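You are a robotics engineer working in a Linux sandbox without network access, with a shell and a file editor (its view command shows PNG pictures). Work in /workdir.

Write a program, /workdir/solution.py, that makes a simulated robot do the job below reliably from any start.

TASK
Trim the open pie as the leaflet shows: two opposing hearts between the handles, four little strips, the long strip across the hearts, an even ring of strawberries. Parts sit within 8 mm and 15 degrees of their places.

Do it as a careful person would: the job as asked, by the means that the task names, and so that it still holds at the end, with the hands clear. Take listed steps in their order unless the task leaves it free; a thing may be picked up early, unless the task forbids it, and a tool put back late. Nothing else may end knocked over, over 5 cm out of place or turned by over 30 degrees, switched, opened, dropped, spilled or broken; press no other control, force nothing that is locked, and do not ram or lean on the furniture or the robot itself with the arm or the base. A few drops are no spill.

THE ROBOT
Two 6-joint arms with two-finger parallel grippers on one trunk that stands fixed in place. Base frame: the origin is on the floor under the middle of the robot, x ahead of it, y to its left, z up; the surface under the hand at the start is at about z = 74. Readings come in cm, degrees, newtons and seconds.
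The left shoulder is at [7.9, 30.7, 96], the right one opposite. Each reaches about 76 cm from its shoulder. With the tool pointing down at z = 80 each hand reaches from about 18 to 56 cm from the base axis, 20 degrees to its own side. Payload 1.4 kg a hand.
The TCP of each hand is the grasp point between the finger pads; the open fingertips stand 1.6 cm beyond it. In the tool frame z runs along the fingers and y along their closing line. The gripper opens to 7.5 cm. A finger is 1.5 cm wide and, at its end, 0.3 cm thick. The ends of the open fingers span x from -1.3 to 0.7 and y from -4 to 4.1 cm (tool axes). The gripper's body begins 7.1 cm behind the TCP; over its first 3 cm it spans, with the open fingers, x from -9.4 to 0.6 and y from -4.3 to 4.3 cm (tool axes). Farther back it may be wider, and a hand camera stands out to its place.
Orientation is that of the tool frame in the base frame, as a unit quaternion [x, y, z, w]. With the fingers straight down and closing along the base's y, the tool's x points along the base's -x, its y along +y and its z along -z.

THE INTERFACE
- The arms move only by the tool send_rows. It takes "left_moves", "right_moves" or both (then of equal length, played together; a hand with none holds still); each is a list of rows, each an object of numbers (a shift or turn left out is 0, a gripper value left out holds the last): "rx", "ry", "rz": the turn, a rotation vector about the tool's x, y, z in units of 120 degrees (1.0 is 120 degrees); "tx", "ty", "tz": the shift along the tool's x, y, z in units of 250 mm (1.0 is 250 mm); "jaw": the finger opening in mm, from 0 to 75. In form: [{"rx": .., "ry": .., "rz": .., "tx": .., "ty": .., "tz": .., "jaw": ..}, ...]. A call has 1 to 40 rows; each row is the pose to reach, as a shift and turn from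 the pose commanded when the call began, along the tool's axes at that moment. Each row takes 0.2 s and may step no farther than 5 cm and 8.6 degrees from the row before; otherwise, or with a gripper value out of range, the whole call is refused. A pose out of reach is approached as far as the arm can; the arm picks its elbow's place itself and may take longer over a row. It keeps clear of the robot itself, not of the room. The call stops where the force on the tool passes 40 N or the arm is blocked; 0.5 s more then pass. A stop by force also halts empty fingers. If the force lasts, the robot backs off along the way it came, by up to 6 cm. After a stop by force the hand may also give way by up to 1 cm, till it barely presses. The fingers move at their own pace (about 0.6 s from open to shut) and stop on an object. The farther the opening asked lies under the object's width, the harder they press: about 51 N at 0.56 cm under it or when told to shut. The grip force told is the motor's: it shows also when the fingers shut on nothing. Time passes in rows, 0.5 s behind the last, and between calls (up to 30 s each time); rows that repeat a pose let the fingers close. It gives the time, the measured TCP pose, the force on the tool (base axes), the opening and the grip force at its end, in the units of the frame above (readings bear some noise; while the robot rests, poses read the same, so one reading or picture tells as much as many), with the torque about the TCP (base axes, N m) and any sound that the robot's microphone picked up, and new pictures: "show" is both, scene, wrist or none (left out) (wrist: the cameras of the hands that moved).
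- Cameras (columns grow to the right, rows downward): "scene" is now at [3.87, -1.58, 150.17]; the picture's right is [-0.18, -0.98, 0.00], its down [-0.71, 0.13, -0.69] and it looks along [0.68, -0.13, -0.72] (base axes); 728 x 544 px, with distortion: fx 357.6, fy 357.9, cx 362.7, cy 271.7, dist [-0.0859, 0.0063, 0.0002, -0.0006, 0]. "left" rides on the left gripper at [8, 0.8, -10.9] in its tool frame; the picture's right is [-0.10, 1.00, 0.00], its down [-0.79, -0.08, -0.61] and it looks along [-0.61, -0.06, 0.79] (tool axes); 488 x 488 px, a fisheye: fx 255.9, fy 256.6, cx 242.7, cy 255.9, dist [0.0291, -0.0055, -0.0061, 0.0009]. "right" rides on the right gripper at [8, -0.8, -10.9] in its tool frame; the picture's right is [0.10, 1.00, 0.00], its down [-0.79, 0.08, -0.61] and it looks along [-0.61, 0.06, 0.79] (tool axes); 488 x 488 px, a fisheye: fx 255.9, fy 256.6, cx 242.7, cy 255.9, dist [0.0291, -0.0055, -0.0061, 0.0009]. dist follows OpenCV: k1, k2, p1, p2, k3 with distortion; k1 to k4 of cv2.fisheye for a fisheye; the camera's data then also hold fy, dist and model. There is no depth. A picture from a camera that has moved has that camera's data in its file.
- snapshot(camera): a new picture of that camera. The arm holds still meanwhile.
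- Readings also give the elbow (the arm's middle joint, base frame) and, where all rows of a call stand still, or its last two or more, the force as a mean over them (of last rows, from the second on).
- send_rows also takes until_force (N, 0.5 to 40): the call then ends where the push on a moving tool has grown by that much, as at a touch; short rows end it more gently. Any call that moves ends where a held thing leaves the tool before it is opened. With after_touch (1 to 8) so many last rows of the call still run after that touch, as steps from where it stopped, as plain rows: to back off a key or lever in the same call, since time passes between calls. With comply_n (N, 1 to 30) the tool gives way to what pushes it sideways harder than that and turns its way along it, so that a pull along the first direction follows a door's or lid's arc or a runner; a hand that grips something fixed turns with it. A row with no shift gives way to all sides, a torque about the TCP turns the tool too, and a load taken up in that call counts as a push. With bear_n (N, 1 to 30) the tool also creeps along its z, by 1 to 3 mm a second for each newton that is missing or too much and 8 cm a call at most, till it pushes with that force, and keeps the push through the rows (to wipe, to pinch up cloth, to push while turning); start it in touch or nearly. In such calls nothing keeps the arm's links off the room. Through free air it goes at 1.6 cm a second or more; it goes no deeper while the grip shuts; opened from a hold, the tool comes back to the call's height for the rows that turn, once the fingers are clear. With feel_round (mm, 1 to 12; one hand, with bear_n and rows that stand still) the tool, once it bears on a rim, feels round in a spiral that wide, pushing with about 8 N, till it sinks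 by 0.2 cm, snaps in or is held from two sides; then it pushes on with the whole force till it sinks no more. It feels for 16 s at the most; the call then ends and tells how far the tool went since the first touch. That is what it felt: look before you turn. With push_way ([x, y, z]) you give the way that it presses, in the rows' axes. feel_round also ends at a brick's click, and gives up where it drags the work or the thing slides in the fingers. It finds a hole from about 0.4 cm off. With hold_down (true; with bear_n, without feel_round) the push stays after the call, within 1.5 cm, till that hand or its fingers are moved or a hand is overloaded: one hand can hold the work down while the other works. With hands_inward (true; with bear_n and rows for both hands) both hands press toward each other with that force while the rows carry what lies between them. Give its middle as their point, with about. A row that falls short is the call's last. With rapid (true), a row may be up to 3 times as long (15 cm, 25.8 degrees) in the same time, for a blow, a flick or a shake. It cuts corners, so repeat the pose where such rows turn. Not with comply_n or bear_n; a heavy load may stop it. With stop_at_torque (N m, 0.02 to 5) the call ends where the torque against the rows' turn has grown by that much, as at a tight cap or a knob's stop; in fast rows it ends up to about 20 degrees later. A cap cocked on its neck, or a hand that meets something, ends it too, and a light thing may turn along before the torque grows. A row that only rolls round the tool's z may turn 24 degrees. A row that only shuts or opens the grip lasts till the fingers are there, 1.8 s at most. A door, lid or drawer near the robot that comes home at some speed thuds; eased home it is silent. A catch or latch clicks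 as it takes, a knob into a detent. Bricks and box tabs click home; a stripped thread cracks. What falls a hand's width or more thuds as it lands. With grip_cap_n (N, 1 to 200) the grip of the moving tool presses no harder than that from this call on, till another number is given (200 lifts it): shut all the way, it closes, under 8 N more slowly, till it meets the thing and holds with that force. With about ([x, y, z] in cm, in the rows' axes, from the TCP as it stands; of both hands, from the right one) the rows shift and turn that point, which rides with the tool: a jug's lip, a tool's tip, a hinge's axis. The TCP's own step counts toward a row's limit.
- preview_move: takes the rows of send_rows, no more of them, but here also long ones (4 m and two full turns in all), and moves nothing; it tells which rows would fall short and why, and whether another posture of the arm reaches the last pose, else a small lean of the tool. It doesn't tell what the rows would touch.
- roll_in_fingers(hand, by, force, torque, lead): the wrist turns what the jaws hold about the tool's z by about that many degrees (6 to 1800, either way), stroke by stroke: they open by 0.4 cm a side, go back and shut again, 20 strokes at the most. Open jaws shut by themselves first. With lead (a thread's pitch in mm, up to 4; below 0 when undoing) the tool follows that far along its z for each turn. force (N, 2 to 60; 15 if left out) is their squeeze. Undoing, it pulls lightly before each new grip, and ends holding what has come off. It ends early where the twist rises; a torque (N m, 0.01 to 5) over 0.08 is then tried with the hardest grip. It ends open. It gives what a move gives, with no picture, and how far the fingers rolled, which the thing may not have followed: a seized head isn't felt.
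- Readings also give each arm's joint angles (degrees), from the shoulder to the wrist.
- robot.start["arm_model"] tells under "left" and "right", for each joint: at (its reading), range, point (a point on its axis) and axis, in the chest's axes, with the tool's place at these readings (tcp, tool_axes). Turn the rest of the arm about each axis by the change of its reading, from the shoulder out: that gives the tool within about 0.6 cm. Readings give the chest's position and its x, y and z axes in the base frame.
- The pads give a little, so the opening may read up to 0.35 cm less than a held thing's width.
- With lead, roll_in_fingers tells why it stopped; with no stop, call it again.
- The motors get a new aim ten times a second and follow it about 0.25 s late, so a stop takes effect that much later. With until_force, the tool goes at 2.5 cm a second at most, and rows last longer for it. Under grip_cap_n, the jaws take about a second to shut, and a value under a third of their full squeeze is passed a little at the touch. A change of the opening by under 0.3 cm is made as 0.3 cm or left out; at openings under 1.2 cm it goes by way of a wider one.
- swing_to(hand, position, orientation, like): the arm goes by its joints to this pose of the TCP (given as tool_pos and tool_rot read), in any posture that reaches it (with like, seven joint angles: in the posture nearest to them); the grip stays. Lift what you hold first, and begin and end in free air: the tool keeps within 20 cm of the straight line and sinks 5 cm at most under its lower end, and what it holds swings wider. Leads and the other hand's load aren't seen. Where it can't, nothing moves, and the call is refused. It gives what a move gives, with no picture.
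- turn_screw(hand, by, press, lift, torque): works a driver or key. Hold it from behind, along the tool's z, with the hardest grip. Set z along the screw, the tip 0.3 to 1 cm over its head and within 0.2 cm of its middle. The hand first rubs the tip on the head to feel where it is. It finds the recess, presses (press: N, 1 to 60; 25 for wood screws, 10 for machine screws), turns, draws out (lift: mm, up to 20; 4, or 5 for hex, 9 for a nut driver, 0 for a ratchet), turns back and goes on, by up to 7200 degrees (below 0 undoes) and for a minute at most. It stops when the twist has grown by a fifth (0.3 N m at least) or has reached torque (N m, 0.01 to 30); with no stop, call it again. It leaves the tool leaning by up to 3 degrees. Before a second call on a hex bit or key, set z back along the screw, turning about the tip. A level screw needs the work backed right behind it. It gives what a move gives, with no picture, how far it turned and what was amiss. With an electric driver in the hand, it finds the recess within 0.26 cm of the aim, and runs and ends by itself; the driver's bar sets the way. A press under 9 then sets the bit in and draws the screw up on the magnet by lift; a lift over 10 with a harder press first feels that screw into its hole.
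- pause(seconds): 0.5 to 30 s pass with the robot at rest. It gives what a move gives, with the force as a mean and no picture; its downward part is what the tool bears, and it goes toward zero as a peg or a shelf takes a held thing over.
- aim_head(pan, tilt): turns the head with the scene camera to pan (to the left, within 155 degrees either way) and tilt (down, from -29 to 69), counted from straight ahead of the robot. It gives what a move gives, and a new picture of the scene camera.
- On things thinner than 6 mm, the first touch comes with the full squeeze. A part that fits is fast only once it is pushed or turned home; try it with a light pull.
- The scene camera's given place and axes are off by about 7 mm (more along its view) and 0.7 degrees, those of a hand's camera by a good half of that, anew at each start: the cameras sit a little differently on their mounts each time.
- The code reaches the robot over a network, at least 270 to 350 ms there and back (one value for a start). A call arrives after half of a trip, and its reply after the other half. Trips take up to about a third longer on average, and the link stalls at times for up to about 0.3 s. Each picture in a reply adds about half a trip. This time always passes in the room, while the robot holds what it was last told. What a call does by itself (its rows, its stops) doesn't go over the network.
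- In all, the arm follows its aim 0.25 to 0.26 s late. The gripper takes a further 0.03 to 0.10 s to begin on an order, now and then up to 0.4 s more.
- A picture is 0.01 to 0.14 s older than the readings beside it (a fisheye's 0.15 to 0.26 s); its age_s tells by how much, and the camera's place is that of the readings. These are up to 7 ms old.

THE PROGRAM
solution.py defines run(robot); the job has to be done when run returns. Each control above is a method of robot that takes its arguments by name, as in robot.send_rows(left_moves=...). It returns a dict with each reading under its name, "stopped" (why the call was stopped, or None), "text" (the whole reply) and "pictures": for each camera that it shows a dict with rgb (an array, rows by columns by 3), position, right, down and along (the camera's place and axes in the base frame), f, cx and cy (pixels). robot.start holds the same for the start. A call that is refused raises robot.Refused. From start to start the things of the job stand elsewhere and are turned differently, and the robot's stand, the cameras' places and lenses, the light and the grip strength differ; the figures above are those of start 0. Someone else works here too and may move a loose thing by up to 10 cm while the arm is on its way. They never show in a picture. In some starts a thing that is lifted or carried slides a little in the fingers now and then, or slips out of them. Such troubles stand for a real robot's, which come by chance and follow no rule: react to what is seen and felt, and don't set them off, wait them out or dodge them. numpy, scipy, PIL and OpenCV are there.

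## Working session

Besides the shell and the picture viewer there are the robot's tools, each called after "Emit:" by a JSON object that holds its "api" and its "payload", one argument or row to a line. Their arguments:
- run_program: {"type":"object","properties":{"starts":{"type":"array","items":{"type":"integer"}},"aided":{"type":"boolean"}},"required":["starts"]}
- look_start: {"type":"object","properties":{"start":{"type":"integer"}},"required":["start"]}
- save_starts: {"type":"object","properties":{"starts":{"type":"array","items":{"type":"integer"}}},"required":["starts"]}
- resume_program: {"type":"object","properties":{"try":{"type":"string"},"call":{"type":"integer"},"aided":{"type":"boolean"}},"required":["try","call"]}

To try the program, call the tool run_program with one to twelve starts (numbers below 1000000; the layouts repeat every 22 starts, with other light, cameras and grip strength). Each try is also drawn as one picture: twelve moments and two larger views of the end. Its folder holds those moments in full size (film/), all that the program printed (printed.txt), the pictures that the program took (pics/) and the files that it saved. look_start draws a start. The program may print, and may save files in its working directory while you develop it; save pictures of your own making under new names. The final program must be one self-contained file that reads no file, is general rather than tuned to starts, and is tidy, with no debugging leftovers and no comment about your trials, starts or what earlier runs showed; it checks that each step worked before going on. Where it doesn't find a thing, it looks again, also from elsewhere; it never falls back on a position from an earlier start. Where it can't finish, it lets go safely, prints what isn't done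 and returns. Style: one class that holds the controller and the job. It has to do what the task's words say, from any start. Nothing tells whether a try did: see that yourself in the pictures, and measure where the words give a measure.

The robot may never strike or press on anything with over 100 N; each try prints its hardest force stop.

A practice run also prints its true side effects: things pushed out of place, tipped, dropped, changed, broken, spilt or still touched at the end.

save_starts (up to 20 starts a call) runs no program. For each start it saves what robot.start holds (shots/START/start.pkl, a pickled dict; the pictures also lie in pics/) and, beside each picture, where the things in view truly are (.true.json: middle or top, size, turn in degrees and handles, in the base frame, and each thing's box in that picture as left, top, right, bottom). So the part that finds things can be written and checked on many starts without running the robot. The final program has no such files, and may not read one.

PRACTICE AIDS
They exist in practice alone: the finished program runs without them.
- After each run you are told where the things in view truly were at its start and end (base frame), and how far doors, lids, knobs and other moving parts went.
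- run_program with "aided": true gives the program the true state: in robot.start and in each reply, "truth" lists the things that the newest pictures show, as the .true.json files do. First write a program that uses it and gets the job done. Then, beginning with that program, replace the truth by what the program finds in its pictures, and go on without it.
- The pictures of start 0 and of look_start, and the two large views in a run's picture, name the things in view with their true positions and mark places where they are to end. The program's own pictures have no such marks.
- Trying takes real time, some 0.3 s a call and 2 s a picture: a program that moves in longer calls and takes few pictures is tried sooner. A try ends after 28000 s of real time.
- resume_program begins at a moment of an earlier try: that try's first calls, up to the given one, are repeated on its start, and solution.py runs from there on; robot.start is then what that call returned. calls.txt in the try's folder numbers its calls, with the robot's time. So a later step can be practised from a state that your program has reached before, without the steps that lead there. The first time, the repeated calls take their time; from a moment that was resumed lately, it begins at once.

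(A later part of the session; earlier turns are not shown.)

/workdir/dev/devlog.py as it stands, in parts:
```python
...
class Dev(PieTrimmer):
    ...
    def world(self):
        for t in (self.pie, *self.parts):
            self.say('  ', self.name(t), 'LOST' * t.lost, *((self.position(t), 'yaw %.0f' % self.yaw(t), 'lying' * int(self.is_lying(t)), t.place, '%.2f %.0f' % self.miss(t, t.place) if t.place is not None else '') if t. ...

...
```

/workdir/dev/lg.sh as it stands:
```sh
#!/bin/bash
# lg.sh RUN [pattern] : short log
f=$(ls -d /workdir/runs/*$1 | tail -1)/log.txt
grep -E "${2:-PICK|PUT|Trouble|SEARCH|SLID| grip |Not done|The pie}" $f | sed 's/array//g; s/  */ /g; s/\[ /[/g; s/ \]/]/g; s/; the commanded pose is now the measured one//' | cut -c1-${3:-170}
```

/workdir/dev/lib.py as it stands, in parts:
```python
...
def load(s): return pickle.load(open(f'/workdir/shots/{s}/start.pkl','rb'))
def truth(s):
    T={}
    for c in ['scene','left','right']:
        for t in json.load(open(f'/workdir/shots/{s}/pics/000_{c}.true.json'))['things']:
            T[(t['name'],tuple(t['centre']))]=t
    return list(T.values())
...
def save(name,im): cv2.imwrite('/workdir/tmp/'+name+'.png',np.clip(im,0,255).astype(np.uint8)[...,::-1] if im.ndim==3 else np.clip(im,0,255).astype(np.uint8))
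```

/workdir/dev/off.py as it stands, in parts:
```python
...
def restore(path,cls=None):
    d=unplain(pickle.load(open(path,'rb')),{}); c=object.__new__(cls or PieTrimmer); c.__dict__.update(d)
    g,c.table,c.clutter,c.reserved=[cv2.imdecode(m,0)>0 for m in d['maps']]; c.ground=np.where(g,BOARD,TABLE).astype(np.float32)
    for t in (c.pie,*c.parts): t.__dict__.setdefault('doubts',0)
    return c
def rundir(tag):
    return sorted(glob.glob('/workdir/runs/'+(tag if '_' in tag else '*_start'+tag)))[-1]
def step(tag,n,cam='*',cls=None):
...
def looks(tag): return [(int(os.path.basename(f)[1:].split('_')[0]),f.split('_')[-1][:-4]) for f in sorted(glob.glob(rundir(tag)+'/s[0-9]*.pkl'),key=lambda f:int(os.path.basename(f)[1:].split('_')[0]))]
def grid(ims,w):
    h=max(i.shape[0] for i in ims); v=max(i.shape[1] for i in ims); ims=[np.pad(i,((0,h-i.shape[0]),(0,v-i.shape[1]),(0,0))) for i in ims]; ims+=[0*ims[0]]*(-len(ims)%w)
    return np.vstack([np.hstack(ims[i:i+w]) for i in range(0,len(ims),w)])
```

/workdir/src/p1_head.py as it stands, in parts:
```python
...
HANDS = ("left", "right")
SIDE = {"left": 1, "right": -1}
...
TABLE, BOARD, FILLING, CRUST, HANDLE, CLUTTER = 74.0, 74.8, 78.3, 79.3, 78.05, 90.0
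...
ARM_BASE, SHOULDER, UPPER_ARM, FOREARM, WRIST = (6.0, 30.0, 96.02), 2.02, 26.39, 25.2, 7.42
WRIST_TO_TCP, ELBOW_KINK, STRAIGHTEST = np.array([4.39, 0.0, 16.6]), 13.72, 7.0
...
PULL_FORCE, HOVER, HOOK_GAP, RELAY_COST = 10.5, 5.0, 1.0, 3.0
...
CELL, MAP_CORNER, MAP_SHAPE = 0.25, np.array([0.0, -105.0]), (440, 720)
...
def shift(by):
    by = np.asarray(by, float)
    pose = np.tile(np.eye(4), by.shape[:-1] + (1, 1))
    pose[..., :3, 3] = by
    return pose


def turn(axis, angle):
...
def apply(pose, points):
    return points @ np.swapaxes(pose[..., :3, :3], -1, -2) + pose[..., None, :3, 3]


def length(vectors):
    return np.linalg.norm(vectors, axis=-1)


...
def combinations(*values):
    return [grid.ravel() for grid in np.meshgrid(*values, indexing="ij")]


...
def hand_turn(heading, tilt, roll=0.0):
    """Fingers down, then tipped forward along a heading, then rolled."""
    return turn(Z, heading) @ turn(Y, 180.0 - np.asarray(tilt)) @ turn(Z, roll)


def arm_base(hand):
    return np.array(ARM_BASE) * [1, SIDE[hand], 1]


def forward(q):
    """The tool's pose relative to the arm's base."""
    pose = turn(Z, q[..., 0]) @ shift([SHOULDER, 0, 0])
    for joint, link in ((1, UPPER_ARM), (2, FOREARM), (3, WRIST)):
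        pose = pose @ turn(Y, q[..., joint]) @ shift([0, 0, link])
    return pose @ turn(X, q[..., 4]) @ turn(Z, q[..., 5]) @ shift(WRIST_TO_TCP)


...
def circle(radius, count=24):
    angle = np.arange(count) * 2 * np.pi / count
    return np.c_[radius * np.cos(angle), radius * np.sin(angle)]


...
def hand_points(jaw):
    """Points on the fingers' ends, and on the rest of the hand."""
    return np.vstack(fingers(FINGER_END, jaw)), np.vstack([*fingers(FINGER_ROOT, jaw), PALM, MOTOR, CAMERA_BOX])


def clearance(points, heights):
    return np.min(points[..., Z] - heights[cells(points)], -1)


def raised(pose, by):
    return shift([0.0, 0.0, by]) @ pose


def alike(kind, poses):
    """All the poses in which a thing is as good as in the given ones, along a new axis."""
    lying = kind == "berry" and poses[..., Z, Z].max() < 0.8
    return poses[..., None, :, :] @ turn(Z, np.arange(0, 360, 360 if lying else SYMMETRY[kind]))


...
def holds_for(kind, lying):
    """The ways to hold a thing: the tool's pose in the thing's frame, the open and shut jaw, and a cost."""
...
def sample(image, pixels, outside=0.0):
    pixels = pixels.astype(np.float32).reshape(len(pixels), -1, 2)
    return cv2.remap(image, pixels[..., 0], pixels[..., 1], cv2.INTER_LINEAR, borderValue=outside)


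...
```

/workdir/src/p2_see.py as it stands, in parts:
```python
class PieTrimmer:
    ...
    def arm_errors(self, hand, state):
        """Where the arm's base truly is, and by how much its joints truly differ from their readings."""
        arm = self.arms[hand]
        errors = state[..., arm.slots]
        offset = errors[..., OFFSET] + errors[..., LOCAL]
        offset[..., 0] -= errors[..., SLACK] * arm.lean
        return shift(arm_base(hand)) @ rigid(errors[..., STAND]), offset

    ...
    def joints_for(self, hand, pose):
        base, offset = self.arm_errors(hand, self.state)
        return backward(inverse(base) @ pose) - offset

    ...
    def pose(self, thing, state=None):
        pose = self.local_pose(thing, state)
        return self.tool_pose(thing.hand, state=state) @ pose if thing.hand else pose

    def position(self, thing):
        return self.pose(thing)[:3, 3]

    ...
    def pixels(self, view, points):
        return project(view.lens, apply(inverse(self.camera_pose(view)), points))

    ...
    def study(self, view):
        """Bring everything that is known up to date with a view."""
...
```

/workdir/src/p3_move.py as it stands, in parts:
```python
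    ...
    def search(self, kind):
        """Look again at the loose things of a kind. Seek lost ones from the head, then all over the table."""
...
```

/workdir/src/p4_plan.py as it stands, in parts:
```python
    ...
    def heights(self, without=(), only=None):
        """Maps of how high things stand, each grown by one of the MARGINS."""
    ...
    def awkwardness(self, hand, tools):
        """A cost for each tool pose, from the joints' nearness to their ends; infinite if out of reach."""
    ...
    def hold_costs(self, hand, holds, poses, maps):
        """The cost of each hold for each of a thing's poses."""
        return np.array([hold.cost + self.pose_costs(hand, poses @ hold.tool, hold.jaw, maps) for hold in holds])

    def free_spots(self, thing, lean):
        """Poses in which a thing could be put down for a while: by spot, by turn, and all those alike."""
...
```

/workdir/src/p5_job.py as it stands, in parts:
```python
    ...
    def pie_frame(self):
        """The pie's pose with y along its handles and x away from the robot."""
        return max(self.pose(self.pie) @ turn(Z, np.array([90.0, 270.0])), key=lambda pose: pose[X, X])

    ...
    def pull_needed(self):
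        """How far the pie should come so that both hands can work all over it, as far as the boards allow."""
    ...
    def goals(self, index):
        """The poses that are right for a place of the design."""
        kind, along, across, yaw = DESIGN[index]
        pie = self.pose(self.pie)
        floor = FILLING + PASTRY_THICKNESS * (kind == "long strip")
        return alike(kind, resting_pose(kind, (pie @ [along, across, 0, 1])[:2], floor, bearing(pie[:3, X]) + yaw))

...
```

```bash
cd /workdir/dev && cat > e3.py <<'E'
from off import *
import re,collections
D=[]
for f in glob.glob('/workdir/runs/024_start*/body.pkl'): D+=pickle.load(open(f,'rb'))
bad=np.array(['body' in r['text'] for h,q,r in D]); other=[r['text'][:150] for h,q,r in D if 'body' not in r['text'] and 'every' not in r['text']]
print(bad.sum(),other[:5])
T=np.array([shift(arm_base(h))@forward(q) for h,q,r in D]); S=np.array([SIDE[h] for h,q,r in D]); Q=np.array([q for h,q,r in D])
W=T[:,:3,3]-T[:,:3,:3]@WRIST_TO_TCP
def pitchpt(h,q):
    p=turn(Z,q[0])@shift([SHOULDER,0,0])
    for j,l in((1,UPPER_ARM),(2,FOREARM)): p=p@turn(Y,q[j])@shift([0,0,l])
    return (shift(arm_base(h))@p)[:3,3]
P=np.array([pitchpt(h,q) for h,q,r in D])
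cam=apply(T,np.array([[10,0,-12.]]))[:,0]
for i in np.flatnonzero(bad)[:40]: print(D[i][0][0],Q[i].round(),'W',W[i].round(1),'P',P[i].round(1),'cam',cam[i].round(1),re.search(r'short by [\d.]+ cm and [\d.]+',D[i][2]['text']).group(0))
im=np.full((3,500,700,3),255.)
for k,A in enumerate((W,P,cam)):
    for i in np.argsort(bad): cv2.circle(im[k],(int(A[i,0]*14),int(A[i,2]*12-850) ),3,(255,0,0) if bad[i] else (0,0,0),-1)
im2=np.full((3,500,700,3),255.)
for k,A in enumerate((W,P,cam)):
    for i in np.argsort(bad): cv2.circle(im2[k],(int(A[i,0]*14),int(A[i,1]*S[i]*6+180) ),3,(255,0,0) if bad[i] else (0,0,0),-1)
lib.save('a',grid([x[::-1] for x in im]+list(im2),3))
E
python e3.py
```

```text
80 []
l [-66.  16. 115.  30. -42. -62.] W [18.4  1.9 97.8] P [ 17.4   4.1 104.8] cam [11.5  1.5 84.4] short by 2.3 cm and 6.0
l [-78.  38.  84.  43. -61. -73.] W [ 14.3 -10.8  96.4] P [ 13.9  -8.9 103.5] cam [ 11.7 -10.9  81.5] short by 7.3 cm and 17.0
r [ 69.  36. 103.  45.  23. -83.] W [18.4  1.5 91.3] P [18.5  1.8 98.7] cam [31.7 -5.4 92.8] short by 1.8 cm and 11.0
r [76. 74. 15. 87. 63. 85.] W [18.4 21.6 96.4] P [ 18.3  21.1 103.8] cam [16.  22.1 81.5] short by 2.3 cm and 5.0
r [76. 37. 94. 15. 58. 52.] W [15.7  9.8 94.4] P [ 14.7   5.8 100.5] cam [13.5  9.5 79.4] short by 4.8 cm and 10.0
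r [ 18.  -2. 153. -12.  -3.  -3.] W [ 23.1 -24.5  94.7] P [ 18.6 -26.  100.3] cam [ 15.7 -27.4  81.8] short by 1.1 cm and 1.0
r [  9.   0. 146.   8.  14.  28.] W [ 24.8 -27.   94.5] P [ 21.8 -27.5 101.3] cam [ 15.1 -23.   83.7] short by 3.0 cm and 5.0
l [-75.  58.  39.  82. -59. -89.] W [ 18.8 -17.9  99.1] P [ 18.8 -17.8 106.5] cam [ 15.4 -18.8  84.4] short by 2.7 cm and 6.0
l [  7.  10. 146.  -2.   5.  10.] W [26.1 32.6 92.5] P [22.7 32.2 99.1] cam [15.5 33.4 81.8] short by 1.5 cm and 1.0
l [-65.  29. 112.  11. -51. -56.] W [20.7 -0.8 92.9] P [19.2  2.4 99.5] cam [16.5 -1.1 78.4] short by 0.6 cm and 2.0
l [-67.  40.  98.  54. -29.  67.] W [19.3 -1.8 90.3] P [19.8 -3.2 97.5] cam [30.1  8.1 93.7] short by 0.7 cm and 5.0
l [ -70.   47.   66.   76.  -42. -103.] W [ 20.9 -10.7  96.6] P [ 21.3 -11.8 104. ] cam [ 14.5 -14.4  83.5] short by 2.9 cm and 8.0
r [ 70.  35. 103.  56.  33. -66.] W [17.   0.5 92. ] P [17.6  2.1 99.2] cam [28.1 -8.8 96.5] short by 1.6 cm and 14.0
r [  52.   -4.  145.   29.   34. -108.] W [ 16.6 -16.4  95.4] P [ 15.7 -17.5 102.7] cam [ 29.8 -22.  100.1] short by 0.9 cm and 8.0
r [-17.   8. 147.   2. -24. -43.] W [ 24.4 -35.5  92.5] P [ 21.6 -34.6  99.3] cam [ 16.2 -40.5  80.8] short by 0.6 cm and 0.0
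r [ 70.  47.  70.  68.  17. -72.] W [20.7 10.5 94.8] P [ 20.9  11.2 102.2] cam [32.7  1.5 94.7] short by 1.2 cm and 5.0
r [ 74.  50.  71.  66.  30. -76.] W [17.7 11.3 92.4] P [18.  12.2 99.8] cam [30.7  4.4 95.9] short by 1.3 cm and 6.0
r [ 40.   9. 148. -10.  22.  30.] W [ 21.1 -17.2  92.7] P [ 18.1 -19.8  98.9] cam [ 12.7 -17.7  80.1] short by 4.5 cm and 6.0
r [  77.   36.   99.   36.   34. -107.] W [14.   5.8 92.3] P [13.7  4.6 99.6] cam [28.4  6.2 96.9] short by 3.3 cm and 16.0
r [ 46.   5. 135.  22.  27.  53.] W [ 22.  -13.5  96.1] P [ 20.3 -15.2 103.2] cam [ 12.5 -11.5  84.6] short by 2.7 cm and 6.0
l [-50.   0. 146.  11. -50. -61.] W [18.3 15.4 94.7] P [ 16.5  17.6 101.5] cam [13.9 13.6 80.4] short by 0.5 cm and 1.0
l [  5.  -7. 148.  14.  10.  21.] W [23.7 31.4 95.8] P [ 20.5  31.2 102.5] cam [13.4 34.8 85.2] short by 2.4 cm and 1.0
l [-72.  42.  91.  26. -49. -63.] W [18.4 -8.9 91.5] P [17.6 -6.3 98.4] cam [13.2 -8.9 77.3] short by 4.9 cm and 9.0
l [-77.  30.  96.   8. -53. -37.] W [ 14.9 -10.1  98.7] P [ 13.8  -4.9 103.9] cam [13.2 -9.6 83.8] short by 4.9 cm and 8.0
l [-13.  -2. 144.  12.  -0.  -1.] W [25.1 25.5 95.6] P [ 22.   26.3 102.3] cam [14.2 27.9 85.4] short by 1.9 cm and 1.0
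l [-31.  -9. 150.   2. -12. -16.] W [21.5 20.7 96.4] P [ 17.7  23.  102.4] cam [13.1 22.3 83.9] short by 3.3 cm and 3.0
l [-66.  39.  93.  28. -39. -60.] W [22.2 -6.3 92.6] P [21.2 -4.  99.6] cam [14.8 -6.5 79.5] short by 2.7 cm and 4.0
l [ -56.   23.  111.   55.  -47. -102.] W [22.2  5.7 95.5] P [ 22.9   4.7 102.8] cam [17.6  1.5 81.7] short by 1.1 cm and 9.0
r [  48.   -3.  136.   43.   16. -107.] W [ 19.1 -15.2  98. ] P [ 18.7 -15.7 105.4] cam [ 32.7 -21.7  97.7] short by 0.7 cm and 5.0
r [ 38.  12. 148. -11.  44.  49.] W [ 21.5 -17.7  91.8] P [ 18.5 -20.1  98.1] cam [ 16.7 -15.6  77.6] short by 1.3 cm and 4.0
r [ 44.  10. 135.  14.  20.  41.] W [ 23.1 -13.3  94.7] P [ 21.1 -15.2 101.6] cam [ 12.8 -13.1  83.6] short by 3.6 cm and 6.0
r [ 49.   9. 140.  -8.  32.  33.] W [ 21.5 -11.9  94.6] P [ 18.4 -15.5 100.3] cam [ 15.5 -12.4  80.7] short by 1.4 cm and 3.0
r [ 71.  36. 119.  -6.  47.  50.] W [16.4  0.4 88.4] P [15.1 -3.3 94.7] cam [11.8 -0.2 74. ] short by 5.2 cm and 11.0
r [69. 37. 88. 39. 56. 70.] W [20.8  8.  95.6] P [ 20.    6.1 102.8] cam [17.   8.7 81. ] short by 0.4 cm and 1.0
l [-15. -24. 152.  16. -30. -34.] W [20.9 26.  98.6] P [ 16.6  27.1 104.6] cam [14.9 22.7 85.1] short by 1.5 cm and 4.0
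l [-74.  49.  61.  65. -56. -83.] W [ 18.5 -14.7  97.3] P [ 18.3 -14.  104.7] cam [ 14.5 -15.6  82.8] short by 4.3 cm and 9.0
l [-46.   2. 148.  -5. -40. -42.] W [19.8 15.5 94.5] P [ 16.9  18.6 100.6] cam [14.6 14.7 80.4] short by 2.9 cm and 8.0
l [-63.   7. 127.  24. -56. -65.] W [17.7  6.8 97.7] P [ 16.4   9.2 104.6] cam [14.1  6.  83. ] short by 2.3 cm and 12.0
l [-72.  62.  51.  45. -42. -59.] W [ 21.8 -18.8  91.4] P [ 20.9 -16.2  98.3] cam [ 15.3 -18.3  77.8] short by 2.4 cm and 3.0
l [-67.  34. 123.  14. -37. 103.] W [16.7  4.7 87.1] P [16.3  5.6 94.5] cam [30.6  7.8 92.2] short by 1.1 cm and 8.0
```

View /workdir/tmp/a.png

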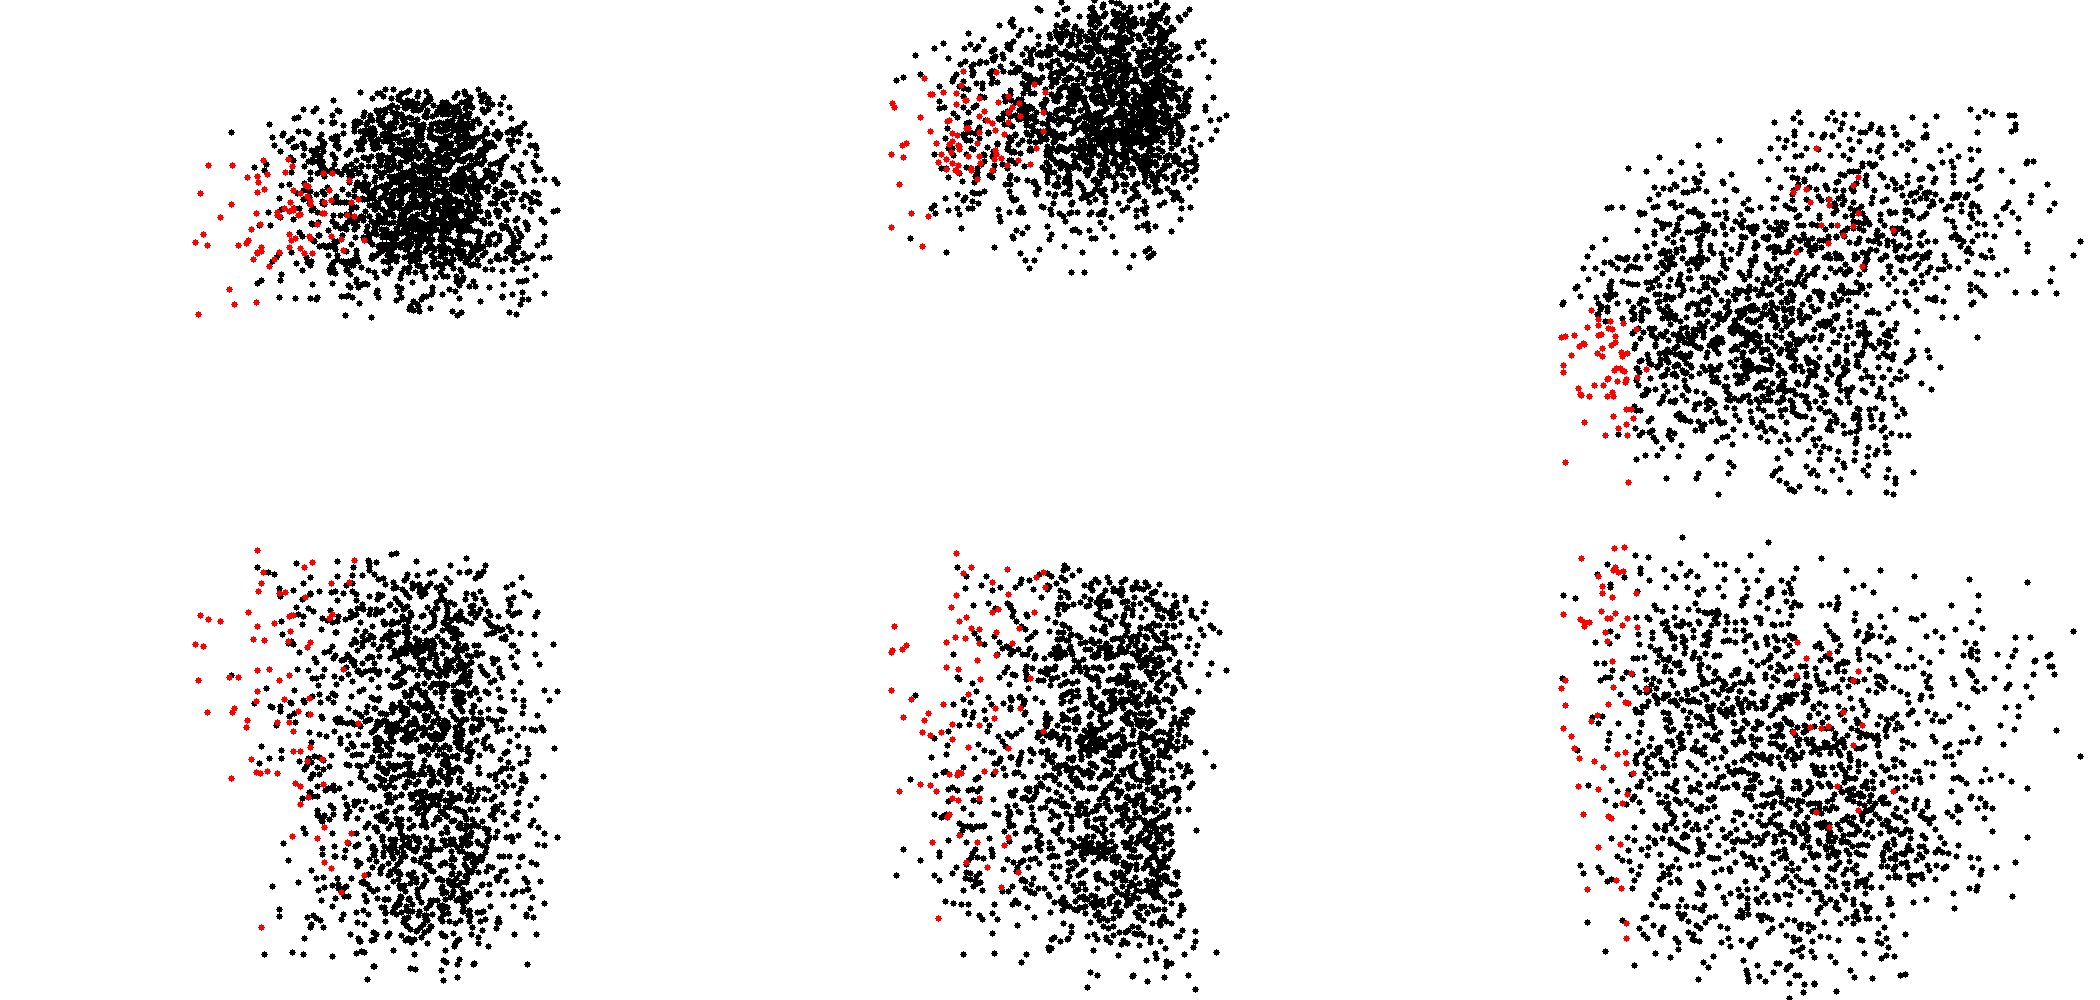

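```bash
cd /workdir/dev && cat > e3.py <<'E'
from off import *
D=[]
for f in glob.glob('/workdir/runs/024_start*/body.pkl'): D+=pickle.load(open(f,'rb'))
bad=np.array(['body' in r['text'] for h,q,r in D])
T=np.array([shift(arm_base(h))@forward(q) for h,q,r in D])
pts=np.array([[10,0,-12.],[-10.5,4.6,-7.5],[-10.5,-4.6,-7.5]])
P=apply(T,pts)
res=[]
for X0 in np.arange(8,20,1.):
  for Z0 in np.arange(78,100,1.):
    d=np.hypot(np.maximum(P[...,0]-X0,0),np.maximum(P[...,2]-Z0,0)).min(1)
    m=d[bad].max(); res.append(((d[~bad]<=m).sum(),X0,Z0,round(m,2)))
print(sorted(res)[:10])
for name,sl in (('cam',slice(0,1)),('palm',slice(1,3))):
  x=P[:,sl,0].min(1); z=P[:,sl,2].min(1); 
  sel=bad&((P[:,0,0]<20)==(name=='cam'))
  print(name,np.c_[x,z][sel][np.argsort(-x[sel])][:12].round(1).tolist())
  g=~bad; print(' ok',np.c_[x,z][g][np.argsort(x[g])][:25].round(1).tolist())
E
python e3.py
cat > e4.py <<'E'
from off import *
def rect_view(c,view):
    rows, columns = np.indices(MAP_SHAPE).reshape(2, -1)
    points = np.c_[np.c_[rows, columns] * CELL + MAP_CORNER, np.full(len(rows), BOARD)]
    return c.pixels(view, points).reshape(MAP_SHAPE + (2,))
def find_board(field, size):
    best=(-1,None)
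    long,wide=(np.array(size)/CELL/2).round().astype(int)
    for yaw in np.arange(0,180,2.0):
        M=cv2.getRotationMatrix2D((MAP_SHAPE[1]/2,MAP_SHAPE[0]/2),yaw,1); M[:,2]+=[40,180]
        f=cv2.warpAffine(field,M,(800,800),borderMode=cv2.BORDER_REPLICATE)
        s=0
        sides=[]
        for axis,(half,other) in enumerate(((wide,long),(long,wide))):
            g=ndimage.uniform_filter1d(np.clip(np.roll(f,-2,axis)-np.roll(f,2,axis),-1,1),2*other-8,axis=1-axis)
            sides+=[np.roll(g,half,axis),-np.roll(g,-half,axis)]
        sc=np.sum(sides,0)
        k=np.unravel_index(np.argmax(sc),sc.shape)
        if sc[k]>best[0]: best=sc[k],cv2.invertAffineTransform(M)@[k[1],k[0],1],yaw,[round(float(x[k]),2) for x in sides]
    return best
if __name__=='__main__':
  ims=[]
  for s in range(12):
    tag='023_start%d'%s; n=[n for n,c in looks(tag) if c=='scene'][1]
    c,v=step(tag,n); c.study(v); px=rect_view(c,v)
    im=sample(v.image,px).copy()
    if s<4:
      for nm,f in (('white',np.log(im.min(2)+10)/0.25),('red',sample(v.fields['red'],px)*1.5)):
        print(s,nm,[(sz,round(float(find_board(f.astype(np.float32),sz)[0]),2)) for sz in ((23,17),(24,18),(24,17),(23,18),(25,19))])
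    ims.append(im[::-1,::-1][90:390,120:660]*1.2)
  lib.save('a',grid(ims,3))
E
time python e4.py
```

```text
[(np.int64(51), np.float64(11.0), np.float64(82.0), np.float64(6.63)), (np.int64(51), np.float64(13.0), np.float64(83.0), np.float64(4.64)), (np.int64(55), np.float64(10.0), np.float64(82.0), np.float64(7.59)), (np.int64(56), np.float64(8.0), np.float64(81.0), np.float64(9.76)), (np.int64(56), np.float64(12.0), np.float64(82.0), np.float64(5.91)), (np.int64(56), np.float64(12.0), np.float64(83.0), np.float64(5.59)), (np.int64(57), np.float64(9.0), np.float64(81.0), np.float64(8.86)), (np.int64(58), np.float64(14.0), np.float64(84.0), np.float64(3.59)), (np.int64(60), np.float64(10.0), np.float64(81.0), np.float64(7.99)), (np.int64(61), np.float64(9.0), np.float64(82.0), np.float64(8.59))]
cam [[17.6, 81.7], [17.0, 81.0], [16.9, 85.1], [16.7, 77.6], [16.5, 78.4], [16.3, 72.3], [16.3, 83.0], [16.3, 76.2], [16.2, 77.1], [16.2, 80.8], [16.2, 78.4], [16.1, 80.6]]
 ok [[11.6, 87.2], [11.7, 87.3], [12.5, 88.5], [12.7, 88.6], [12.9, 87.8], [13.1, 90.1], [13.4, 91.1], [13.5, 89.2], [13.7, 91.9], [13.9, 90.1], [14.0, 87.7], [14.1, 86.3], [14.1, 86.3], [14.2, 87.2], [14.4, 86.7], [14.4, 87.0], [14.5, 89.7], [14.6, 90.6], [14.7, 92.5], [14.7, 87.9], [14.7, 85.7], [14.8, 95.1], [14.8, 86.6], [14.8, 86.8], [14.9, 87.6]]
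palm [[16.4, 76.2], [16.2, 81.0], [15.8, 85.8], [15.7, 79.3], [15.4, 84.3], [15.1, 84.5], [15.1, 81.5], [14.7, 81.5], [14.6, 75.4], [14.5, 80.6], [14.4, 81.2], [14.3, 86.1]]
 ok [[15.0, 90.5], [15.1, 87.9], [15.7, 88.6], [15.8, 88.5], [15.9, 86.0], [15.9, 84.3], [16.0, 87.6], [16.1, 83.1], [16.2, 91.1], [16.2, 90.2], [16.3, 83.1], [16.3, 76.8], [16.5, 85.0], [16.7, 82.9], [16.8, 83.4], [16.9, 84.3], [16.9, 80.5], [17.0, 88.6], [17.1, 88.4], [17.1, 87.3], [17.1, 83.3], [17.2, 91.0], [17.2, 82.8], [17.2, 85.3], [17.3, 86.4]]
0 white [((23, 17), 3.08), ((24, 18), 3.92), ((24, 17), 3.32), ((23, 18), 3.72), ((25, 19), 3.2)]
0 red [((23, 17), 2.58), ((24, 18), 3.99), ((24, 17), 3.15), ((23, 18), 3.48), ((25, 19), 3.0)]
1 white [((23, 17), 3.29), ((24, 18), 4.0), ((24, 17), 3.57), ((23, 18), 3.75), ((25, 19), 3.29)]
1 red [((23, 17), 2.65), ((24, 18), 4.0), ((24, 17), 3.07), ((23, 18), 3.6), ((25, 19), 3.07)]
2 white [((23, 17), 3.0), ((24, 18), 3.66), ((24, 17), 3.24), ((23, 18), 3.43), ((25, 19), 2.68)]
2 red [((23, 17), 2.33), ((24, 18), 4.0), ((24, 17), 3.28), ((23, 18), 3.11), ((25, 19), 3.17)]
3 white [((23, 17), 3.08), ((24, 18), 3.85), ((24, 17), 3.5), ((23, 18), 3.46), ((25, 19), 3.04)]
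3 red [((23, 17), 2.34), ((24, 18), 3.76), ((24, 17), 3.0), ((23, 18), 3.13), ((25, 19), 2.94)]
real	0m36.767s
user	0m42.004s
sys	0m2.553s
```

View /workdir/tmp/a.png

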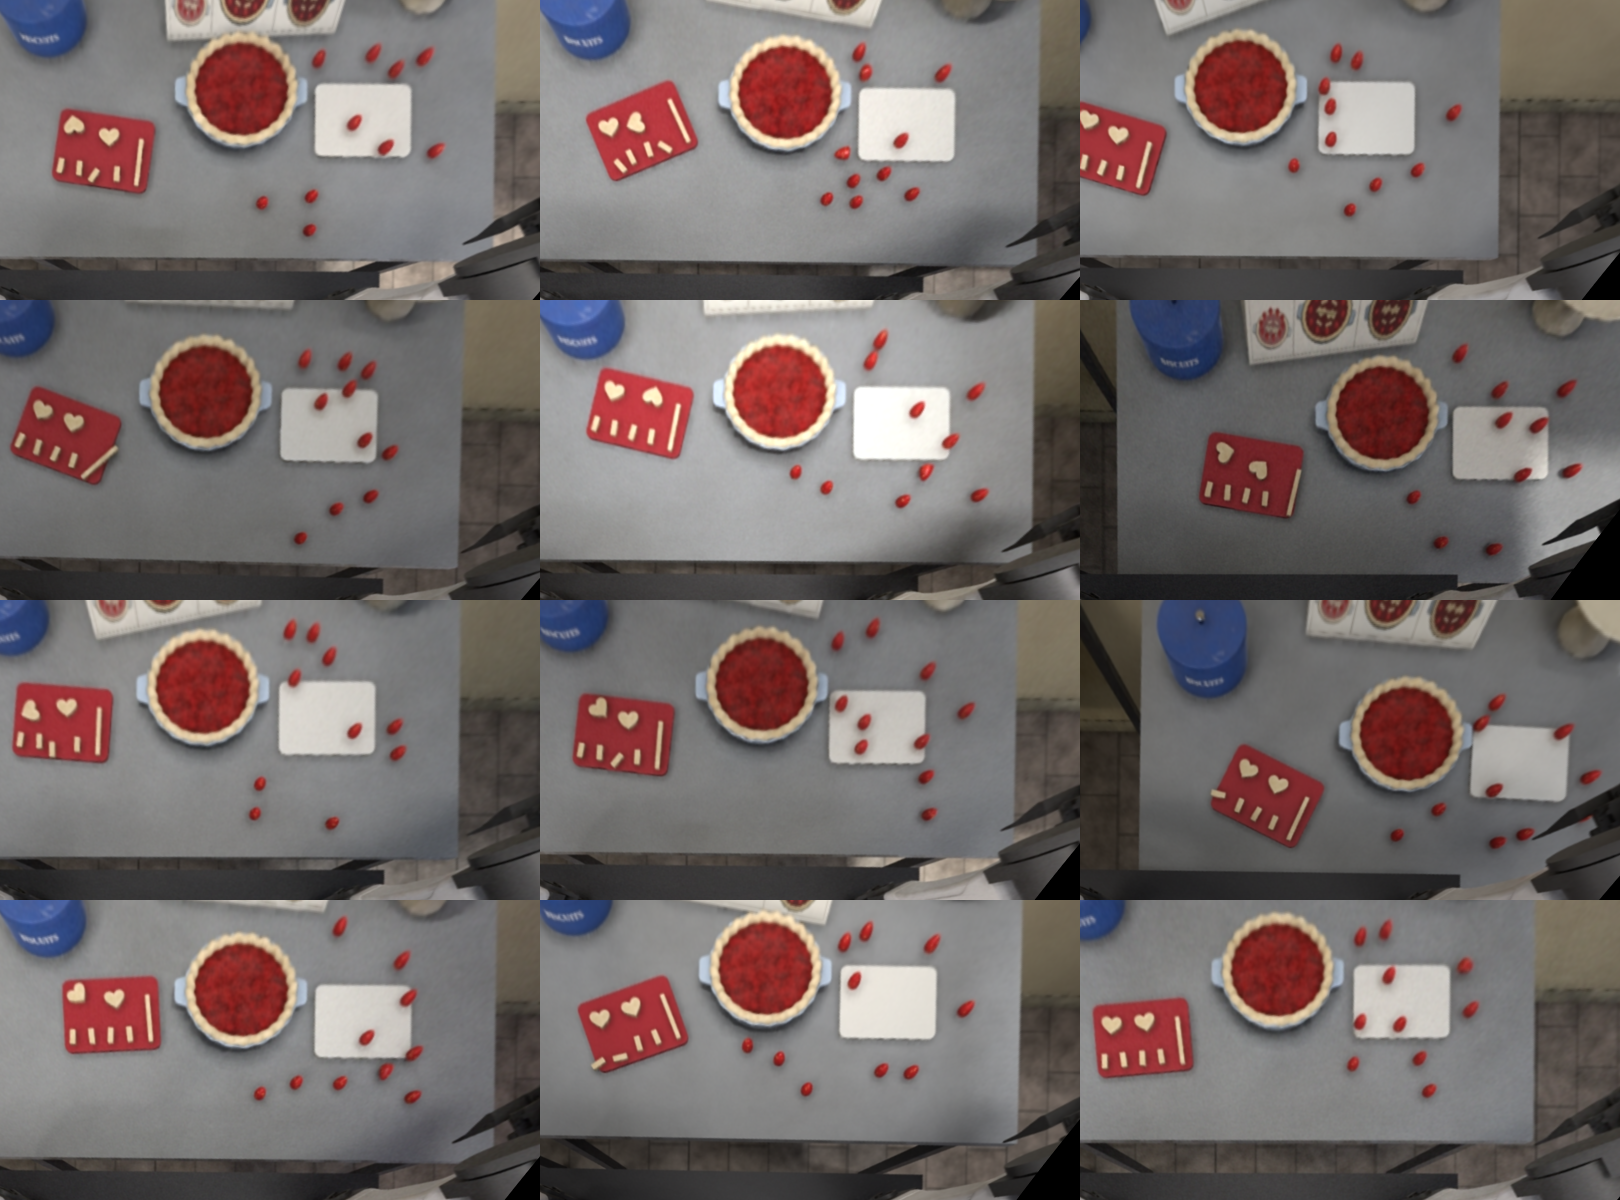

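```bash
cd /workdir/dev && cat > e5.py <<'E'
from off import *
c=restore(rundir('023_start10')+'/world.pkl')
print('pie',c.position(c.pie),c.yaw(c.pie),'pull',c.pull_needed(),[ (h,c.arm_errors(h,c.state)[0][:3,3],c.arm_errors(h,c.state)[1]) for h in HANDS])
frame=c.pie_frame(); maps=c.heights(without=[p for p in c.parts])
inward, tilt = combinations(np.arange(0.0, 50.0, 8.0), np.arange(38.0, 62.0, 3.0))
for hand in HANDS:
    tools = (shift([3.05 + HOOK_GAP, SIDE[hand] * 14.5, HANDLE - TABLE - 0.2]) @ hand_turn(-SIDE[hand] * inward, tilt) @ shift([-0.7, 0, 0.7]))
    print(hand,'r',length(((frame@tools)[0,:3,3]-c.arm_errors(hand,c.state)[0][:3,3])[:2]))
    for along in (0,24):
        print(np.maximum(c.awkwardness(hand,frame@shift([-along,0,0])@tools),c.awkwardness(hand,raised(frame@shift([-along,0,0])@tools,HOVER))).reshape(7,-1).round(1))
    print(clearance(apply(frame @ tools, hand_points(0.0)[1]), maps[0]).reshape(7,-1).round(1))
c=restore(rundir('023_start5')+'/end.pkl'); t=c.parts[6]; G=c.goals(6); H=holds_for('long strip',False); maps=c.heights([t])
print(c.position(t),c.yaw(t),c.position(c.pie),c.yaw(c.pie))
for h in HANDS:
    print(h,'take',c.hold_costs(h,H,alike(t.kind,c.pose(t)),maps).min(1).round(1)); print(' fin',c.hold_costs(h,H,G,maps).min(1).round(1))
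print(c.joints_for('right',G@H[9].tool),c.joints_for('right',raised(G@H[9].tool,5)), len(c.free_spots(t,0)))
E
python e5.py; ./lg.sh 023_start10 "PICK|Trouble|SEARCH|SLID" 150 | head -8
```

```text
pie [ 67.05 -11.02  74.01] 88.62758929507149 pull 0.0 [('left', array([ 5.76, 30.41, 95.27]), array([-1.61,  0.9 , -2.01, -2.02, -0.27, -1.52])), ('right', array([  6.84, -30.04,  95.54]), array([-1.55, -0.16,  0.09,  0.76, -2.36, -1.25]))]
left r 71.94298389283588
[[inf inf inf inf inf inf inf inf]
 [inf inf inf inf inf inf inf inf]
 [inf inf inf inf inf inf inf inf]
 [inf inf inf inf inf inf inf inf]
 [inf inf inf inf inf inf inf inf]
 [inf inf inf inf inf inf inf inf]
 [inf inf inf inf inf inf inf inf]]
[[0.7 0.9 1.  1.1 1.3 1.4 1.6 1.7]
 [0.7 0.8 1.  1.1 1.2 1.4 1.6 1.7]
 [0.7 0.8 1.  1.1 1.2 1.4 1.6 1.7]
 [0.7 0.8 1.  1.1 1.2 1.4 1.5 1.7]
 [0.7 0.8 1.  1.1 1.2 1.4 1.5 1.7]
 [0.7 0.8 1.  1.1 1.2 1.4 1.5 1.7]
 [0.7 0.8 1.  1.1 1.2 1.4 1.6 1.7]]
[[ 0.2  0.1  0.1 -0.  -0.1 -0.2 -0.3 -0.4]
 [ 0.2  0.1  0.1 -0.  -0.1 -0.2 -0.3 -0.4]
 [ 0.2  0.1  0.3  0.3  0.3  0.2  0.2  0.2]
 [ 0.4  0.3  0.3  0.3  0.3  0.2  0.2  0.2]
 [ 0.4  0.3  0.3  0.3  0.3  0.2  0.2  0.2]
 [ 0.4  0.3  0.3  0.3  0.3  0.2  0.2  0.2]
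 [ 0.4  0.3  0.3  0.3  0.3  0.2  0.2  0.2]]
right r 65.04309224998738
[[inf 2.  1.4 1.3 1.3 1.4 1.5 1.7]
 [inf 2.  1.4 1.3 1.3 1.4 1.5 1.7]
 [inf 2.2 1.5 1.3 1.3 1.4 1.5 1.7]
 [inf inf 1.7 1.4 1.4 1.4 1.6 1.7]
 [inf inf 2.3 1.6 1.5 1.5 1.6 1.7]
 [inf inf inf 2.4 1.8 1.7 1.7 1.8]
 [inf inf inf inf inf 2.2 2.  2. ]]
[[0.7 0.9 1.  1.2 1.4 1.6 1.8 2.1]
 [0.7 0.9 1.  1.2 1.4 1.6 1.8 2.1]
 [0.7 0.9 1.  1.2 1.4 1.6 1.8 2.1]
 [0.7 0.9 1.  1.2 1.4 1.6 1.8 2. ]
 [0.7 0.9 1.  1.2 1.4 1.6 1.8 2. ]
 [0.7 0.9 1.  1.2 1.3 1.5 1.7 1.9]
 [0.8 0.9 1.  1.1 1.3 1.5 1.7 1.8]]
[[ 0.2  0.1  0.1 -0.  -0.1 -0.2 -0.3 -0.4]
 [ 0.2  0.1  0.1 -0.  -0.1 -0.2 -0.3 -0.4]
 [ 0.2  0.1  0.1 -0.  -0.1 -0.2 -0.3 -0.4]
 [ 0.4  0.3  0.3  0.3  0.3  0.2  0.2  0.2]
 [ 0.4  0.3  0.3  0.3  0.3  0.2  0.2  0.2]
 [ 0.4  0.3  0.3  0.3  0.3  0.2  0.2  0.2]
 [ 0.4  0.3  0.3  0.3  0.3  0.2  0.2  0.2]]
[38.77 -8.1  75.13] 166.44370973961165 [ 56.17 -28.88  74.06] 89.77020153996916
left take [inf inf inf inf inf inf inf inf inf inf inf inf 0.7 0.3 0.2 0.3 0.4 0.5 0.6 0.8 0.9 1.1 1.3 2.1 inf inf inf inf]
 fin [inf inf inf inf inf inf inf inf inf inf inf inf inf inf inf inf inf inf inf inf inf inf inf inf inf inf inf inf]
right take [inf inf inf inf 2.8 0.7 0.1 0.1 0.1 0.1 0.1 0.1 0.1 0.2 0.2 0.3 0.4 0.5 0.6 0.8 1.  1.1 1.3 2.2 inf inf inf inf]
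 fin [inf inf inf inf inf inf inf inf inf inf inf inf inf inf inf inf inf inf inf inf inf inf inf inf inf inf inf inf]
[[  6.98  67.6   25.83  89.33   4.33 -83.56]
 [ -4.63  67.29  26.48  88.98   0.37  84.82]] [[  6.97  70.32   9.01 103.42   4.33 -83.57]
 [ -4.64  69.47  10.75 102.53   0.37  84.81]] 432
 18 76.0 PICK heart0 left cost 6.4 at [59.87 21.6 75.2] to [45. 12. 74.4] tilt 22/22 w 4.23 jaw 4.9 q [-6. 62. 47. 53. 5. 12.]
 30 107.7 PICK heart0 right cost 3.0 at [44.91 11.95 74.4] to [67.11 -8.11 78.7] tilt 46/46 w 4.23 jaw 4.9 q [46. 52. 79. 4. -11. -10.]
 44 150.1 PICK heart1 left cost 6.1 at [57.04 29.61 75.2] to [45. 12. 74.4] tilt 18/18 w 4.23 jaw 4.9 q [-1. 62. 45. 67. -15. -58.]
 60 197.9 PICK heart1 right cost 2.7 at [45.11 11.98 74.4] to [66.96 -13.88 78.7] tilt 42/42 w 4.23 jaw 4.9 q [43. 59. 57. 32. -29. -39.]
 77 247.0 PICK little_strip2 left cost 10.2 at [47.69 24.78 75.22] to [41.5 19. 74.4] tilt 1/2 w 1.4 jaw 2.1 q [-12. 51. 69. 64. -0. 64.]
 92 289.9 PICK little_strip2 right cost 7.6 at [41.55 19.06 74.39] to [71.96 -8.33 78.7] tilt 50/50 w 3.6 jaw 4.3 q [55. 57. 71. 1. -3. -2.]
105 331.4 PICK little_strip5 right cost 2.8 at [52.76 15.8 75.2] to [62.24 -8.1 78.7] tilt 46/46 w 1.4 jaw 2.1 q [50. 72. 35. 30. 20. 20.]
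117 362.5 PICK little_strip3 left cost 6.6 at [46.18 30.26 75.21] to [38. 15.5 74.4] tilt 3/2 w 1.4 jaw 2.1 q [-5. 47. 77. 59. -2. 51.]
```

```bash
cd /workdir/dev && cat > e6.py <<'E'
from off import *
for s in range(40):
    T=lib.truth(s); p=[t for t in T if 'pie' in t['name']]
    if not p: print(s,'no pie'); continue
    p=p[0]; c=np.array(p['centre']); 
    L=c[:2]+[4.05,14.5]-[6,30]; R=c[:2]+[4.05,-14.5]-[6,-30]
    B=sorted([(round(float(length(np.array(t['centre'][:2])-[6,-30])),1),'L'*(t.get('tilt',0)>30)) for t in T if 'hulled' in t['name']])[::-1][:3]
    print(s,s%22,c[:2],p.get('yaw'),'hookL %.1f hookR %.1f'%(length(L),length(R)),'rR %.1f'%length(c[:2]-[6,-30]),B)
E
python e6.py | sort -k2 -n; ./lg.sh 023_start0 "SLID|loaded|STOPP" 260 | head -40
```

```text
0 no pie
1 no pie
10 no pie
11 no pie
12 no pie
13 no pie
14 no pie
15 no pie
16 no pie
17 no pie
18 no pie
19 no pie
2 no pie
20 no pie
21 no pie
22 no pie
23 no pie
24 no pie
25 no pie
26 no pie
27 no pie
28 no pie
29 no pie
3 no pie
30 no pie
31 no pie
32 no pie
33 no pie
34 no pie
35 no pie
36 no pie
37 no pie
38 no pie
39 no pie
4 no pie
5 no pie
6 no pie
7 no pie
8 no pie
9 no pie
 34 114.8 SLIDE 21.0 [62.21 -14.78 74.01] 89.62450222676576
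 46 148.2 loaded (([66.72, -0.58, 78.35]), ([-0.5, -0.9, 0.4, 0.9, -0.1, -0.5]), ([0., 0., 0.])) (([66.45, -29.33, 77.82]), ([0.1, -0.9, 0.4, 0.3, 0.2, 0.1]), ([0., 0., 0.]))
 47 150.2 loaded (([66.23, -0.55, 78.73]), ([-0.8, -0.6, 0.8, 2.3, 0.8, -0.6]), ([-1.4, 0. , 0.])) (([66.26, -29.29, 78.09]), ([0.1, -0.8, 0.7, 3.1, -0.3, -0.3]), ([-1., 0., 0.]))
 48 152.2 loaded (([66.11, -0.56, 78.69]), ([-1.3, 0. , 0.9, 4.7, 2.1, -0.8]), ([-3.4, 0. , -0.5])) (([66.07, -29.31, 78.14]), ([0.1, -0.3, 0.3, 4.4, -0.4, 0.3]), ([-3., 0., 0.]))
 49 154.2 loaded (([65.94, -0.65, 78.68]), ([-1.7, 0.4, 1.1, 6.2, 2.8, -0.7]), ([-5.3, 0. , -0.4])) (([65.86, -29.33, 78.16]), ([0.1, 0.2, 1.3, 6.4, -0.6, 0.2]), ([-5., 0., 0.]))
 50 156.3 loaded (([65.69, -0.71, 78.75]), ([-2. , 1. , 1.4, 7.2, 3.1, -0.7]), ([-7.1, 0.1, -0.4])) (([65.48, -29.35, 78.19]), ([0.1, 0.6, 1.6, 7.5, -0.6, -0.3]), ([-6.8, 0.1, 0.]))
 51 158.5 loaded (([65.25, -0.8 , 78.82]), ([-2.2, 1.2, 1.5, 8.1, 4.1, -0.9]), ([-8.7, 0.1, -0.5])) (([65.08, -29.38, 78.18]), ([0.1, 0.8, 2.2, 8.3, -0.8, 0.1]), ([-8.1, 0.1, 0.]))
 52 160.6 loaded (([64.52, -0.86, 78.76]), ([-2.4, 1.5, 1.9, 8. , 3.8, -1.3]), ([-9.9, 0.1, -0.7])) (([64.32, -29.41, 78.22]), ([0.2, 1.5, 1.6, 8.6, -0.9, -0.3]), ([-9.3, 0.1, 0.]))
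 53 162.8 loaded (([63.25, -0.98, 78.94]), ([-2.4, 1.5, 1.9, 8.1, 4.2, -1.]), ([-10.2, 0.1, -0.5])) (([63.18, -29.45, 78.29]), ([0.2, 1.2, 2.4, 8.7, -1. , 0.3]), ([-9.5, 0.1, 0.]))
 54 165.3 loaded (([61.45, -1.12, 79.]), ([-2.4, 1.7, 2. , 9. , 4.1, -1.4]), ([-10.5, 0.1, -0.9])) (([61.38, -29.51, 78.38]), ([0.3, 1.7, 2.4, 9.7, -1.3, 0.2]), ([-10.5, 0.1, -0.1]))
 55 167.7 loaded (([59.66, -1.29, 79.03]), ([-2.3, 1.6, 2.2, 9.2, 4. , -1.3]), ([-10.5, 0.1, -1.])) (([59.67, -29.62, 78.54]), ([0.4, 2.1, 2.2, 10.3, -1.6, 0.2]), ([-10.5, 0.1, -0.3]))
 56 170.1 loaded (([57.83, -1.45, 79.12]), ([-2.2, 1.6, 2.7, 8.6, 4.1, -1.2]), ([-10.5, 0.1, -1.1])) (([58.07, -29.71, 78.49]), ([0.5, 1.9, 2.9, 10.1, -1.9, 0.2]), ([-10.5, 0.1, -0.6]))
 57 172.6 loaded (([56.12, -1.42, 79.24]), ([-2.2, 1.8, 2.7, 9. , 4.1, -1.1]), ([-10.5, 0.1, -1.2])) (([56.53, -29.7 , 78.61]), ([0.8, 2. , 2.8, 10.4, -2. , 0.3]), ([-10.5, 0.1, -0.5]))
 58 175.0 loaded (([54.5 , -1.56, 79.32]), ([-2.2, 1.8, 2.4, 10.3, 4.2, -1.4]), ([-10.5, 0.1, -1.5])) (([55.16, -29.71, 78.75]), ([0.8, 2. , 3.3, 10.5, -2. , 0.4]), ([-10.5, 0.1, -0.7]))
 59 177.4 loaded (([51.98, -2.04, 79.48]), ([-1.5, 2.8, 2.5, 8.2, 3.4, -0.9]), ([-10.5, 0.1, -1.6])) (([54.1 , -29.78, 78.83]), ([0.8, 2. , 3. , 12.3, -2.3, 0.3]), ([-10.5, 0.1, -1.]))
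 60 180.3 STOPPED stopped in row 8 (right hand): the arm was blocked (hand on something outside)
 80 230.1 SLIDE 10.0 [51.05 -15.52 74.] 86.68921154889418
 93 263.5 loaded (([56.44, -1.39, 78.05]), ([-0.4, -1.3, 1.1, -0.2, -0.2, -0.7]), ([0., 0., 0.])) (([54.62, -30.29, 78.07]), ([0.3, -0.8, 0.7, -0.2, 0.4, 0.2]), ([0., 0., 0.]))
 94 265.6 loaded (([56.13, -1.31, 78.17]), ([-1. , -0.9, 1. , 1.9, 1.1, -0.5]), ([-1.5, 0.1, -0.])) (([54.34, -30.28, 78.28]), ([0.3, -0.6, 0.8, 2.4, 0. , 0.2]), ([-1.2, 0.1, -0.]))
 95 267.6 loaded (([56.05, -1.36, 78.19]), ([-1.3, -0.5, 1.1, 4.1, 2.2, -0.5]), ([-3.5, 0.2, -0.])) (([54.23, -30.25, 78.17]), ([0.2, 1.4, 0.8, 4.5, -0.7, 0.2]), ([-3.2, 0.2, -0.1]))
 96 269.7 loaded (([55.85, -1.38, 78.27]), ([-1.7, 0.1, 1. , 5.8, 2.9, -0.4]), ([-5.5, 0.3, -0.])) (([54.21, -30.24, 78.17]), ([0.2, 1.4, 2. , 6.5, -0.8, 0.2]), ([-5.2, 0.3, -0.]))
 97 271.7 loaded (([55.7 , -1.36, 78.11]), ([-2.1, 2. , 1.8, 6.9, 3.8, -0.6]), ([-7.4, 0.4, -0.1])) (([54.05, -30.24, 78.08]), ([0.2, 1.4, 2.3, 8.6, -0.9, 0.2]), ([-7.1, 0.4, -0.]))
 98 273.7 loaded (([54.49, -1.39, 78.22]), ([-2. , 1.2, 1.4, 6.4, 4.3, -0.8]), ([-9.3, 0.5, -0.])) (([53.27, -30.28, 78.13]), ([0.3, 1.1, 2.3, 9. , -1.2, 0.1]), ([-9.1, 0.5, -0.]))
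 99 275.9 loaded (([52.6 , -1.33, 78.31]), ([-1.9, 0.5, 2.2, 5. , 3.2, -0.7]), ([-8.1, 0.5, -0.])) (([51.34, -30.25, 78.25]), ([0.6, 1.3, 2.5, 8.3, -1.1, 0.1]), ([-9.2, 0.5, -0.]))
100 278.4 loaded (([50.78, -1.36, 78.48]), ([-1.7, 0.8, 1.9, 5.9, 3.6, -1.]), ([-8.2, 0.5, -0.1])) (([49.59, -30.24, 78.44]), ([0.7, 1.6, 2.4, 9.5, -1.2, 0.2]), ([-9.6, 0.6, -0.]))
101 280.8 loaded (([49.13, -1.31, 78.65]), ([-1.9, 1.1, 2.3, 6.2, 4. , -0.9]), ([-8.5, 0.5, -0.5])) (([47.82, -30.14, 78.45]), ([0.7, 1.8, 2.9, 10.3, -1.5, 0.2]), ([-10.5, 0.6, -0.4]))
102 283.3 loaded (([47.21, -1.23, 78.75]), ([-1.9, 1.6, 2.3, 6.4, 4.4, -1.1]), ([-9.3, 0.5, -0.8])) (([46.08, -30.11, 78.43]), ([0.7, 1.8, 3. , 10.2, -1.6, 0.3]), ([-10.5, 0.6, -0.4]))
103 285.6 loaded (([45.91, -1.15, 78.75]), ([-1.9, 1.7, 2.3, 6.3, 4.5, -1.]), ([-9.4, 0.6, -1.])) (([44.72, -30.07, 78.56]), ([0.6, 1.9, 2.8, 11. , -1.9, 0.4]), ([-10.5, 0.6, -0.4]))
108 296.8 SLID [42. -15.47 74.01] 87.63697159136956 False 
246 703.2 STOPPED stopped in row 1 (right hand): the held thing left the tool
```

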